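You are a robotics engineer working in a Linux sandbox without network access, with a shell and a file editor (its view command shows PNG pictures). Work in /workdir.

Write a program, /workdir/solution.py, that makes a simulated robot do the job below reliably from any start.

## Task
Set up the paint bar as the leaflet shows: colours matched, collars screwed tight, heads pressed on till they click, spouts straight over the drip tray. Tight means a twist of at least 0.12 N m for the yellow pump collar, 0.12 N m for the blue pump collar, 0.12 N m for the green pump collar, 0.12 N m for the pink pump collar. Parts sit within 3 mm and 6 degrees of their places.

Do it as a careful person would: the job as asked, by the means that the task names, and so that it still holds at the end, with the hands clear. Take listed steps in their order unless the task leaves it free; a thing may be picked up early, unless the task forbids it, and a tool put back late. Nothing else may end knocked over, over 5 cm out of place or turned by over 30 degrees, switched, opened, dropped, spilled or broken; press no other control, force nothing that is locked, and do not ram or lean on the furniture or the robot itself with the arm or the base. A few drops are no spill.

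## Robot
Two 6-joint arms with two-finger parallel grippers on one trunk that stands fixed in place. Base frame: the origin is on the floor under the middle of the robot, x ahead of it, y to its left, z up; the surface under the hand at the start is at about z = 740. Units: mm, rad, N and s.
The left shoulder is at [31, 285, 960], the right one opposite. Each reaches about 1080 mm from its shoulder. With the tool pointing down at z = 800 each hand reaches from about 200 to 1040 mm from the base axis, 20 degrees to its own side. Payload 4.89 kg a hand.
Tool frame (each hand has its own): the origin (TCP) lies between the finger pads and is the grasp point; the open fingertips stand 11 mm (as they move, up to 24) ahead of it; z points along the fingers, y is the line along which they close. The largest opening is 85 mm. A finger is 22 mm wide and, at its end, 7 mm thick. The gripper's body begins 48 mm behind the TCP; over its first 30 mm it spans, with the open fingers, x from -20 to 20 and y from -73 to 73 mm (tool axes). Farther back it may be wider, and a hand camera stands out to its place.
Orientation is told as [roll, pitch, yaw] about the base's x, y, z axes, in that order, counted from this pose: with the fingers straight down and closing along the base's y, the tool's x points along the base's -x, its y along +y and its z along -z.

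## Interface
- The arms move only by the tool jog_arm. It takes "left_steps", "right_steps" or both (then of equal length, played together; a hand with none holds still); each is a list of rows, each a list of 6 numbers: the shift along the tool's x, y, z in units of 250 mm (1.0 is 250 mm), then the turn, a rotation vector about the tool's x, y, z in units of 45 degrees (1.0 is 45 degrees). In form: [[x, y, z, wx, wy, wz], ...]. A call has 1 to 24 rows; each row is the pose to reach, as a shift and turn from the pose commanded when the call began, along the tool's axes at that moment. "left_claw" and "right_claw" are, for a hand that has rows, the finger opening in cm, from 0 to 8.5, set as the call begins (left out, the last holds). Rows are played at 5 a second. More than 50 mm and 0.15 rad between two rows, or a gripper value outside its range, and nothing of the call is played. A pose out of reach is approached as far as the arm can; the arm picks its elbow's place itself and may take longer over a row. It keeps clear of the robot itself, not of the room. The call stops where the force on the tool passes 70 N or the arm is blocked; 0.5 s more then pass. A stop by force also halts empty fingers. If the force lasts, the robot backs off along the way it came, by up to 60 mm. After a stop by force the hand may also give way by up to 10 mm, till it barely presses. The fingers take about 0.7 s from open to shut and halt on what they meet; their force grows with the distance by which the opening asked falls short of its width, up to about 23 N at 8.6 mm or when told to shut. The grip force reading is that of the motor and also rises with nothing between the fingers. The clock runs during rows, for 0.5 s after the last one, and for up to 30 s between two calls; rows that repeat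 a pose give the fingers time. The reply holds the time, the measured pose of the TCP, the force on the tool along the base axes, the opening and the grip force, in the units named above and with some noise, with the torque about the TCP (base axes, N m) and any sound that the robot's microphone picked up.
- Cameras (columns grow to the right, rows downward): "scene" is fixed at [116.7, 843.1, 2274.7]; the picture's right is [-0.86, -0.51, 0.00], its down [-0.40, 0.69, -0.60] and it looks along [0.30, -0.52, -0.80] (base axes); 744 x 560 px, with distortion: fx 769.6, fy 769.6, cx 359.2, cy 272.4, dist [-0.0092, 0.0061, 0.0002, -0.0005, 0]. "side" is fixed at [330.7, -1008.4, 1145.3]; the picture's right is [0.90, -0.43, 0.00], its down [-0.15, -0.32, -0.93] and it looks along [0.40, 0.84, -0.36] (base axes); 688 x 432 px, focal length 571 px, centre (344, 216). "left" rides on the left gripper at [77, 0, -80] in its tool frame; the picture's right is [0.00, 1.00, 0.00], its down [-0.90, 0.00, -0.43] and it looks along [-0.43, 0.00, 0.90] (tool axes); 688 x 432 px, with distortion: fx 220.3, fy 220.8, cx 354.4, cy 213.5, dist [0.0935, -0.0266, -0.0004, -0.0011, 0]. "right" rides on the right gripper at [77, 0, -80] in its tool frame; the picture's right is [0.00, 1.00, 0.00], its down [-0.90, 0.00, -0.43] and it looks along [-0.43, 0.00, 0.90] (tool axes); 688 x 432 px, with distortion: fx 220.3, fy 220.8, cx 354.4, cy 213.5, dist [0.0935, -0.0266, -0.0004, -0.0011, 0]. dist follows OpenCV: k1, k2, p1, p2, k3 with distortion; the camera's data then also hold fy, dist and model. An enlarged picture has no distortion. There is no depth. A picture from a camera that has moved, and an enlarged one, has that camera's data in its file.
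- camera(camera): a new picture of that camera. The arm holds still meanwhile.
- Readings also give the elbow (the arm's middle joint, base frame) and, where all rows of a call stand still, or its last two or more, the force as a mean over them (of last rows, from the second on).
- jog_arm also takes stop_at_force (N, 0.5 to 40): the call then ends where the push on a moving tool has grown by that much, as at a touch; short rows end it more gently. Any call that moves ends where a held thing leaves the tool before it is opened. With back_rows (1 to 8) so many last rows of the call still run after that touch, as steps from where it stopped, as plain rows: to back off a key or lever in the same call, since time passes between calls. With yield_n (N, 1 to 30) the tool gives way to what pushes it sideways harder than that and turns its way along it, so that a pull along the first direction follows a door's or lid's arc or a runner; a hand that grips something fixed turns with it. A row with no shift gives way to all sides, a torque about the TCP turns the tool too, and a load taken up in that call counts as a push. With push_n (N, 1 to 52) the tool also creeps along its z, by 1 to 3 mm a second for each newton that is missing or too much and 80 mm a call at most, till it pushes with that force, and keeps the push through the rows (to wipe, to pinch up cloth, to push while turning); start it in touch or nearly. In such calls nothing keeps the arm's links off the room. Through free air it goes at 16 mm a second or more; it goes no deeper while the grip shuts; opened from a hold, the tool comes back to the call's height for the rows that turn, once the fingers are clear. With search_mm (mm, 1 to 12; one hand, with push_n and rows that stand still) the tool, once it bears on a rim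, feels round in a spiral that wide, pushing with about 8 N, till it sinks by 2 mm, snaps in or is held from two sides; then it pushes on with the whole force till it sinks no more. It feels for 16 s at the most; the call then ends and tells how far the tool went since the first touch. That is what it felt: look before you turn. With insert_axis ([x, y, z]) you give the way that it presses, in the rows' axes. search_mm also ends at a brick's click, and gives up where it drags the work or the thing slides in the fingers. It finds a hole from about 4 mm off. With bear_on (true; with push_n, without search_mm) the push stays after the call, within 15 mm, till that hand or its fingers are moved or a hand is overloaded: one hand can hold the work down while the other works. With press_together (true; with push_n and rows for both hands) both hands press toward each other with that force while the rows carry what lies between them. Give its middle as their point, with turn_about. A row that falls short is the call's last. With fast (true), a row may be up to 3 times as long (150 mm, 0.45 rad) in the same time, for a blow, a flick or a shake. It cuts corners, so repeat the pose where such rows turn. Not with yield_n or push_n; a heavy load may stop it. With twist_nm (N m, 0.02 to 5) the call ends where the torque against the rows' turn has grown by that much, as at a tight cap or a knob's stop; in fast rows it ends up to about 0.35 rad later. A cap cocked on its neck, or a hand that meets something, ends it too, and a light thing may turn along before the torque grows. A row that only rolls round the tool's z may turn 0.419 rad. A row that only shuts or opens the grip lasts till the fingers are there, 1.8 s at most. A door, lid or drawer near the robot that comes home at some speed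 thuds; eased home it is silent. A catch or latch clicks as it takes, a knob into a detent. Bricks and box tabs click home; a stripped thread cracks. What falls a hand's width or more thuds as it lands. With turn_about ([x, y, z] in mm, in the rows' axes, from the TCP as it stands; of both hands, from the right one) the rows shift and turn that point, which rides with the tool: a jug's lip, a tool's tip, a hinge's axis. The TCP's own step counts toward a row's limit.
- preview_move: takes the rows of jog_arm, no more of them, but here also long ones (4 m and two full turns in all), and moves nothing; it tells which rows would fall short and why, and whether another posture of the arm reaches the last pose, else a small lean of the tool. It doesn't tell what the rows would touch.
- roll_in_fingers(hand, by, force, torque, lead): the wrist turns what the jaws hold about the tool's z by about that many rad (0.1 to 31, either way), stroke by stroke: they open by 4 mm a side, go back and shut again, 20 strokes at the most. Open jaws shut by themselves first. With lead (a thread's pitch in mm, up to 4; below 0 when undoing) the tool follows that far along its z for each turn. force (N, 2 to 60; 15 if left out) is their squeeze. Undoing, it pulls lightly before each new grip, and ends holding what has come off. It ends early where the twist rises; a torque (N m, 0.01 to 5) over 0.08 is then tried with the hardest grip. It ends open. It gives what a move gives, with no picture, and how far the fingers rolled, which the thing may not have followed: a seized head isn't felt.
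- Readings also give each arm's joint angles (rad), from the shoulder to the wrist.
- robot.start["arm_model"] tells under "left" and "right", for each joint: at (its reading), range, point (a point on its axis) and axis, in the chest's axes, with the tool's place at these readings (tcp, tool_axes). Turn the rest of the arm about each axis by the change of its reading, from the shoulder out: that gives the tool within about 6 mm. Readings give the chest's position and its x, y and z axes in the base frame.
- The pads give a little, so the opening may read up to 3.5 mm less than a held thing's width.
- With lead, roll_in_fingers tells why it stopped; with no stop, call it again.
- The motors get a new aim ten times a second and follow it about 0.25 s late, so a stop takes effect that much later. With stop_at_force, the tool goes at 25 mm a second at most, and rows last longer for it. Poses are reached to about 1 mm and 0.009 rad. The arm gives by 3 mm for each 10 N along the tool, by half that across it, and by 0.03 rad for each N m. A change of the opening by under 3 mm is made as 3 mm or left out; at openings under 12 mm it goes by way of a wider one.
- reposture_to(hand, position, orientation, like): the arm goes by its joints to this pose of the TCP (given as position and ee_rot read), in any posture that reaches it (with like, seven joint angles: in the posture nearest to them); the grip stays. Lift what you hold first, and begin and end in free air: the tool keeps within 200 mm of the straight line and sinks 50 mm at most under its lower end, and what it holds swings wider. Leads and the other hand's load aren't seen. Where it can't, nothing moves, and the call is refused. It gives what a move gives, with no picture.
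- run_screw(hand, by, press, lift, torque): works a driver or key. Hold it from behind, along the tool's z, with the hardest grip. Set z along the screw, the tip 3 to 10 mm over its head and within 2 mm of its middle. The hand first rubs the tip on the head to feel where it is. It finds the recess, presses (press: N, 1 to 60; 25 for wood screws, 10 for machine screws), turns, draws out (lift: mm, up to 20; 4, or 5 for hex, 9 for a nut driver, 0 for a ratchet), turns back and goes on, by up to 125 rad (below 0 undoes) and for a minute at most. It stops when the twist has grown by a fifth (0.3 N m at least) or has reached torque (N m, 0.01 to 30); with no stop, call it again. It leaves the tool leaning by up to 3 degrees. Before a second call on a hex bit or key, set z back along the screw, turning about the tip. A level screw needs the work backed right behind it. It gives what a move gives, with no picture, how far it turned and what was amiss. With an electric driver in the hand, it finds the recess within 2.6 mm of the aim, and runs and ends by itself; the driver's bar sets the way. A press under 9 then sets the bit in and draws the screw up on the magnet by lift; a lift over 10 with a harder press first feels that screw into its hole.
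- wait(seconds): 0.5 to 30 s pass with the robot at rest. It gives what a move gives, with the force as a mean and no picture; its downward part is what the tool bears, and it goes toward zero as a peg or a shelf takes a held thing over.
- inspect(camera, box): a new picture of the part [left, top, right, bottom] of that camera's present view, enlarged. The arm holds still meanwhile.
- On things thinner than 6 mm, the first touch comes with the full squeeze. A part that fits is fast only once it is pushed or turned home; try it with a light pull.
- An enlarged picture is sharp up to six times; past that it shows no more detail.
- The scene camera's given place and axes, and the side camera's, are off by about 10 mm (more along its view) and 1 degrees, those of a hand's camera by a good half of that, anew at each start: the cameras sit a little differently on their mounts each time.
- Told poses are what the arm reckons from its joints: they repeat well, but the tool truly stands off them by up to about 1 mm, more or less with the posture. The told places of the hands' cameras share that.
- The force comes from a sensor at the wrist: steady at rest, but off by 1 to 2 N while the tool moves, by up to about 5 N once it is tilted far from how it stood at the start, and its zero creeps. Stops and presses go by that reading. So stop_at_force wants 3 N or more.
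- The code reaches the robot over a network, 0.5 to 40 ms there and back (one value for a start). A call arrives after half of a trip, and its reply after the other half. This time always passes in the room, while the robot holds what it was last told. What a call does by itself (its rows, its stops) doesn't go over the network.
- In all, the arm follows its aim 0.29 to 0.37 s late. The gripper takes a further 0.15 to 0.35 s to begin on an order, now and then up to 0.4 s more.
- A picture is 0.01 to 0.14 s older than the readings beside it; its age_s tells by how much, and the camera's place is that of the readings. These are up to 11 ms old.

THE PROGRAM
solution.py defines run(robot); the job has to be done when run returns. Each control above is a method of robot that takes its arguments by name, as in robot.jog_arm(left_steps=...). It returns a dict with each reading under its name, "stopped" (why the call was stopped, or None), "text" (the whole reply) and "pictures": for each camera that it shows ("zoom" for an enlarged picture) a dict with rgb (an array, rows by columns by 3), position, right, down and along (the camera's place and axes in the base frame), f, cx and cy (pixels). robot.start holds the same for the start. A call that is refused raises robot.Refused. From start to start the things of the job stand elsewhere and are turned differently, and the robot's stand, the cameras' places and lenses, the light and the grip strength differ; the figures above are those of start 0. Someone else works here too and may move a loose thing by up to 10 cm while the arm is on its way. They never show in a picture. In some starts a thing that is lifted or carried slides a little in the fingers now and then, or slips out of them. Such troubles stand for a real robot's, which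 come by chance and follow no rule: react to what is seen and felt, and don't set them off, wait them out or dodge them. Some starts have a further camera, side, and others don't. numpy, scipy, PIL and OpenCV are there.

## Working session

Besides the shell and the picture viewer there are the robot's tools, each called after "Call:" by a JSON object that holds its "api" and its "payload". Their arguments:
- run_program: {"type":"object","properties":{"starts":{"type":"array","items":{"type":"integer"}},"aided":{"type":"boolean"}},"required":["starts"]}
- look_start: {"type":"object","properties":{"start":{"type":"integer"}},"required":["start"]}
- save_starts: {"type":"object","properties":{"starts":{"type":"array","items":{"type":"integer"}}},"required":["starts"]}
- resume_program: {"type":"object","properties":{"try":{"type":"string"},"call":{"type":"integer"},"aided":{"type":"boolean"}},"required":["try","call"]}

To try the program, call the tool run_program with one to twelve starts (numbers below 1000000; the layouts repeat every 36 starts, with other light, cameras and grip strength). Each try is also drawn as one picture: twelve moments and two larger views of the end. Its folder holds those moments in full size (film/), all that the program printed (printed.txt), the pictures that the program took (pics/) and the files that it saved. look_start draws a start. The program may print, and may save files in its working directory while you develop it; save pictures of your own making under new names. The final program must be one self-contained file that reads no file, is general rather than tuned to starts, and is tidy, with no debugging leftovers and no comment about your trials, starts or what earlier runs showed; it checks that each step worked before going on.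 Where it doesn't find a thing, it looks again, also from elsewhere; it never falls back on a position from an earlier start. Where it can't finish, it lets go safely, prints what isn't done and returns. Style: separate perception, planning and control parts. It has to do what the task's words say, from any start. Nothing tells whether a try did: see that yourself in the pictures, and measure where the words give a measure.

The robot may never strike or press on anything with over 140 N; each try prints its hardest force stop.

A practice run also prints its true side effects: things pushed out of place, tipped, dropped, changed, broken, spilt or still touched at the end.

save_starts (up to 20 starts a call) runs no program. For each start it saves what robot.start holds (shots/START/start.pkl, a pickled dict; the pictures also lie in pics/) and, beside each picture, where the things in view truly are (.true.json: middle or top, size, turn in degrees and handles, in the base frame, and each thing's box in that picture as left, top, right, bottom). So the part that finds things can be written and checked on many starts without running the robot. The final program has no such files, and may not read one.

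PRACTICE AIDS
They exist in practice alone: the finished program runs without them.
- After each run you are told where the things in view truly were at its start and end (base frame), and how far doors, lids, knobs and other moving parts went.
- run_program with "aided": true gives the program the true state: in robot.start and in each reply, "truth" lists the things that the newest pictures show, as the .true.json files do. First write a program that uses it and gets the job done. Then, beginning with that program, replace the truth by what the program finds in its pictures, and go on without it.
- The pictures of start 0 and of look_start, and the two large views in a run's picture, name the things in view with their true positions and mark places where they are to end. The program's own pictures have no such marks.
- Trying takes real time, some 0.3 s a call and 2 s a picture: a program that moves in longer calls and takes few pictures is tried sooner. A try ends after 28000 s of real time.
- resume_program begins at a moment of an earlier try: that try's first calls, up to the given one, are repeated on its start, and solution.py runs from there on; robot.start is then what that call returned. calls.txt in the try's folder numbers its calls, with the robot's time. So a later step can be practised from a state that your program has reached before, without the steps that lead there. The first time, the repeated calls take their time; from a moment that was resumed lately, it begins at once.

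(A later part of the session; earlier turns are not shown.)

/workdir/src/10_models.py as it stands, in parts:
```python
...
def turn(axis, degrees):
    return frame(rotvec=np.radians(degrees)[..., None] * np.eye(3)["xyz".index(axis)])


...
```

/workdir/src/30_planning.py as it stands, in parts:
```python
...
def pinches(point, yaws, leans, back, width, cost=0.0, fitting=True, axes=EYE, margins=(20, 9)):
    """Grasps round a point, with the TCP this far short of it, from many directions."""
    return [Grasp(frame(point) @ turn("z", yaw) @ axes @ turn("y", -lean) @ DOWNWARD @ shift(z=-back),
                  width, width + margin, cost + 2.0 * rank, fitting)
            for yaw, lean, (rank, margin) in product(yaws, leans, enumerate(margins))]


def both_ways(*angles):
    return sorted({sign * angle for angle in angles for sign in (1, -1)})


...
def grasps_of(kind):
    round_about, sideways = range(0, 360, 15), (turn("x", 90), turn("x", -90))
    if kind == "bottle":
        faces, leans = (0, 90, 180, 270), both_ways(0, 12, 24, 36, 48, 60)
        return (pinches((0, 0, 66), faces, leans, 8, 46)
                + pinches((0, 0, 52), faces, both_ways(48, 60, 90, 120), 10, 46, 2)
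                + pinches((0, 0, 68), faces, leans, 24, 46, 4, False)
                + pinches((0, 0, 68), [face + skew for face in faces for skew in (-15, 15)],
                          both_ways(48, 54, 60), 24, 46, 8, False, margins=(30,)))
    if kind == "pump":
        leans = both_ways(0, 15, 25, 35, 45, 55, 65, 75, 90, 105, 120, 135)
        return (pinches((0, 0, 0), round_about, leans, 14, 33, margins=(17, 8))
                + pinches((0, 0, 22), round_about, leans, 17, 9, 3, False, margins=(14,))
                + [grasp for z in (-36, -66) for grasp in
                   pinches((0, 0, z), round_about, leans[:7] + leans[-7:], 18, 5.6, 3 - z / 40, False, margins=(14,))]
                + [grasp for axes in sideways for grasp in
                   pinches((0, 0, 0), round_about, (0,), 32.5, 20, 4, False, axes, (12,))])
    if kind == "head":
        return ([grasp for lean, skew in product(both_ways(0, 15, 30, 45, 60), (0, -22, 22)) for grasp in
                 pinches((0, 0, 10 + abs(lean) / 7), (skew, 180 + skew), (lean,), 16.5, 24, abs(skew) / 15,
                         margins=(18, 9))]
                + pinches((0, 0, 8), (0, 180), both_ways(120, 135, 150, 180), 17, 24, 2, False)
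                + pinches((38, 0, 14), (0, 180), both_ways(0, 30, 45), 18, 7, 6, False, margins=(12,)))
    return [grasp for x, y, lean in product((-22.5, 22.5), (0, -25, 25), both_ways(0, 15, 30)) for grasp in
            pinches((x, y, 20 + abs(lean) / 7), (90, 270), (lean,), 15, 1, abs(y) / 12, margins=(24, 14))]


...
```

```bash
cd /workdir/src && python - <<'EOF'
s=open('30_planning.py').read()
s=s.replace('''                + pinches((38, 0, 14), (0, 180), both_ways(0, 30, 45), 18, 7, 6, False, margins=(12,)))''','''                + [grasp for roll in range(0, 360, 15) for grasp in
                   pinches((36, 0, 14.4), (0,), both_ways(0, 30, 45), 18, 7, 6, False, turn("x", roll), (12,))
                   + pinches((36, 0, 14.4), (180,), both_ways(0, 30, 45), 18, 7, 6, False, turn("x", roll), (12,))])''')
open('30_planning.py','w').write(s)
EOF
cd ../dev; (timeout 550 python pl1.py $(seq 0 2 35) > /tmp/o1 2>&1 & timeout 550 python pl1.py $(seq 1 2 35) > /tmp/o2 2>&1; wait); sort -n /tmp/o1 /tmp/o2
```

```text
    B=true_scene(i); s=start(i); arms=[Arm(h,s) for h in('left','right')]; t0=time.time(); out=[]; active=None
  File "/workdir/dev/pl1.py", line 12, in <module>
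  File "<string>", line 36, in true_scene
0 8s relay yellow pump r w33/50 2>0 c0; relay blue pump r w33/50 17>15 c2
KeyError: 'stand'
Traceback (most recent call last):
1 14s relay yellow pump r w33/50 2>0 c2; relay blue pump r w6/20 2>0 c5; relay pink pump r w6/20 0>0 c4
2 8s relay pink pump r w33/50 2>0 c0; relay yellow pump r w9/23 15>0 c3
3 4s yellow pump r w33/50 35>55 c13; relay pink pump r w33/50 0>0 c0
4 14s relay green pump r w33/50 13>15 c1; relay blue pump r w6/20 0>0 c5; relay yellow pump r w20/32 15>0 c7; pink head r w24/42 15>15 c11; FAIL green head
5 38s relay pink pump r w33/50 2>0 c2; relay blue pump r w33/50 17>15 c0; FAIL green pump
6 19s relay pink pump r w33/50 2>0 c2; relay blue pump r w33/50 15>0 c1; relay yellow pump r w33/50 17>15 c2; relay green pump r w20/32 15>0 c4
7 6s relay green pump r w6/20 15>0 c4
8 41s relay yellow pump r w33/50 13>15 c4; relay green pump l w20/32 45>0 c5; relay pink pump r w20/32 0>0 c6; FAIL yellow head
9 8s yellow pump l w33/41 43>45 c11; relay blue pump l w33/50 2>0 c0; relay pink pump l w6/20 0>0 c4
10 13s relay yellow pump r w33/41 17>15 c3; relay blue pump l w33/50 2>0 c4; relay pink pump r w6/20 15>0 c6
11 15s pink pump l w33/41 43>45 c14; relay blue pump r w33/50 2>0 c2; relay yellow pump r w33/50 2>0 c0; relay green pump r w6/20 15>0 c4
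12 8s relay blue pump r w33/50 32>30 c3; relay yellow pump r w6/20 15>0 c4
13 15s relay green pump r w33/50 2>0 c2; relay yellow pump r w6/20 2>0 c4; relay blue pump r w20/32 2>0 c4
14 43s relay blue pump l w20/32 30>0 c6; relay pink pump r w20/32 15>0 c9; FAIL green pump
15 8s relay green pump r w33/50 2>0 c0; relay blue pump r w33/50 13>15 c1
16 8s pink pump r w33/41 33>55 c15; relay yellow pump r w6/20 3>0 c4; relay green pump r w6/20 20>15 c4
17 5s relay pink pump l w33/50 2>0 c0
18 20s relay pink pump l w33/50 15>15 c0; relay green pump r w33/50 2>0 c2; relay yellow pump r w33/50 17>15 c0; relay blue pump r w20/32 15>0 c7
19 4s (16 bodies); relay blue pump r w9/23 30>0 c6; relay yellow head r w24/42 0>0 c3
20 7s relay blue pump l w6/20 13>15 c6; relay green head r w24/33 15>15 c12; FAIL blue head
21 9s relay pink pump r w33/50 0>0 c3; relay green pump r w9/23 15>0 c4; yellow head r w24/33 15>15 c12; FAIL green head
22 14s relay yellow pump r w33/50 17>15 c2; relay pink pump r w33/50 13>15 c3; relay blue pump r w6/20 23>15 c7
23 13s relay yellow pump l w33/50 17>15 c0; relay pink pump r w33/50 2>0 c2; relay green pump r w9/23 15>0 c3
24 12s relay green pump r w33/50 2>0 c2; relay pink pump r w33/50 17>15 c1; relay yellow pump r w33/50 15>0 c4
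25 3s (16 bodies); yellow pump r w33/41 33>55 c15; relay pink pump l w33/50 0>0 c0
26 8s pink pump r w33/50 33>55 c14; relay yellow pump r w33/50 0>0 c0; relay blue pump r w6/20 2>0 c4
27 8s relay blue pump r w33/50 2>0 c0; relay pink pump r w6/20 0>0 c7
28 9s yellow pump l w33/41 53>35 c12; relay pink pump l w9/23 0>0 c3; relay blue pump r w9/23 2>0 c5
29 42s FAIL pink bottle; relay pink pump r w33/50 2>0 c0; relay yellow pump r w20/32 15>0 c4; FAIL blue pump
30 8s relay pink pump r w33/50 2>0 c2; relay blue pump r w6/20 2>0 c4
32 18s relay pink pump l w33/50 15>15 c0; relay green pump r w33/50 2>0 c0; relay blue pump r w33/50 2>0 c0; relay yellow pump r w20/32 2>0 c4
34 9s relay blue pump r w33/50 2>0 c0; relay yellow pump r w33/50 13>15 c0
```

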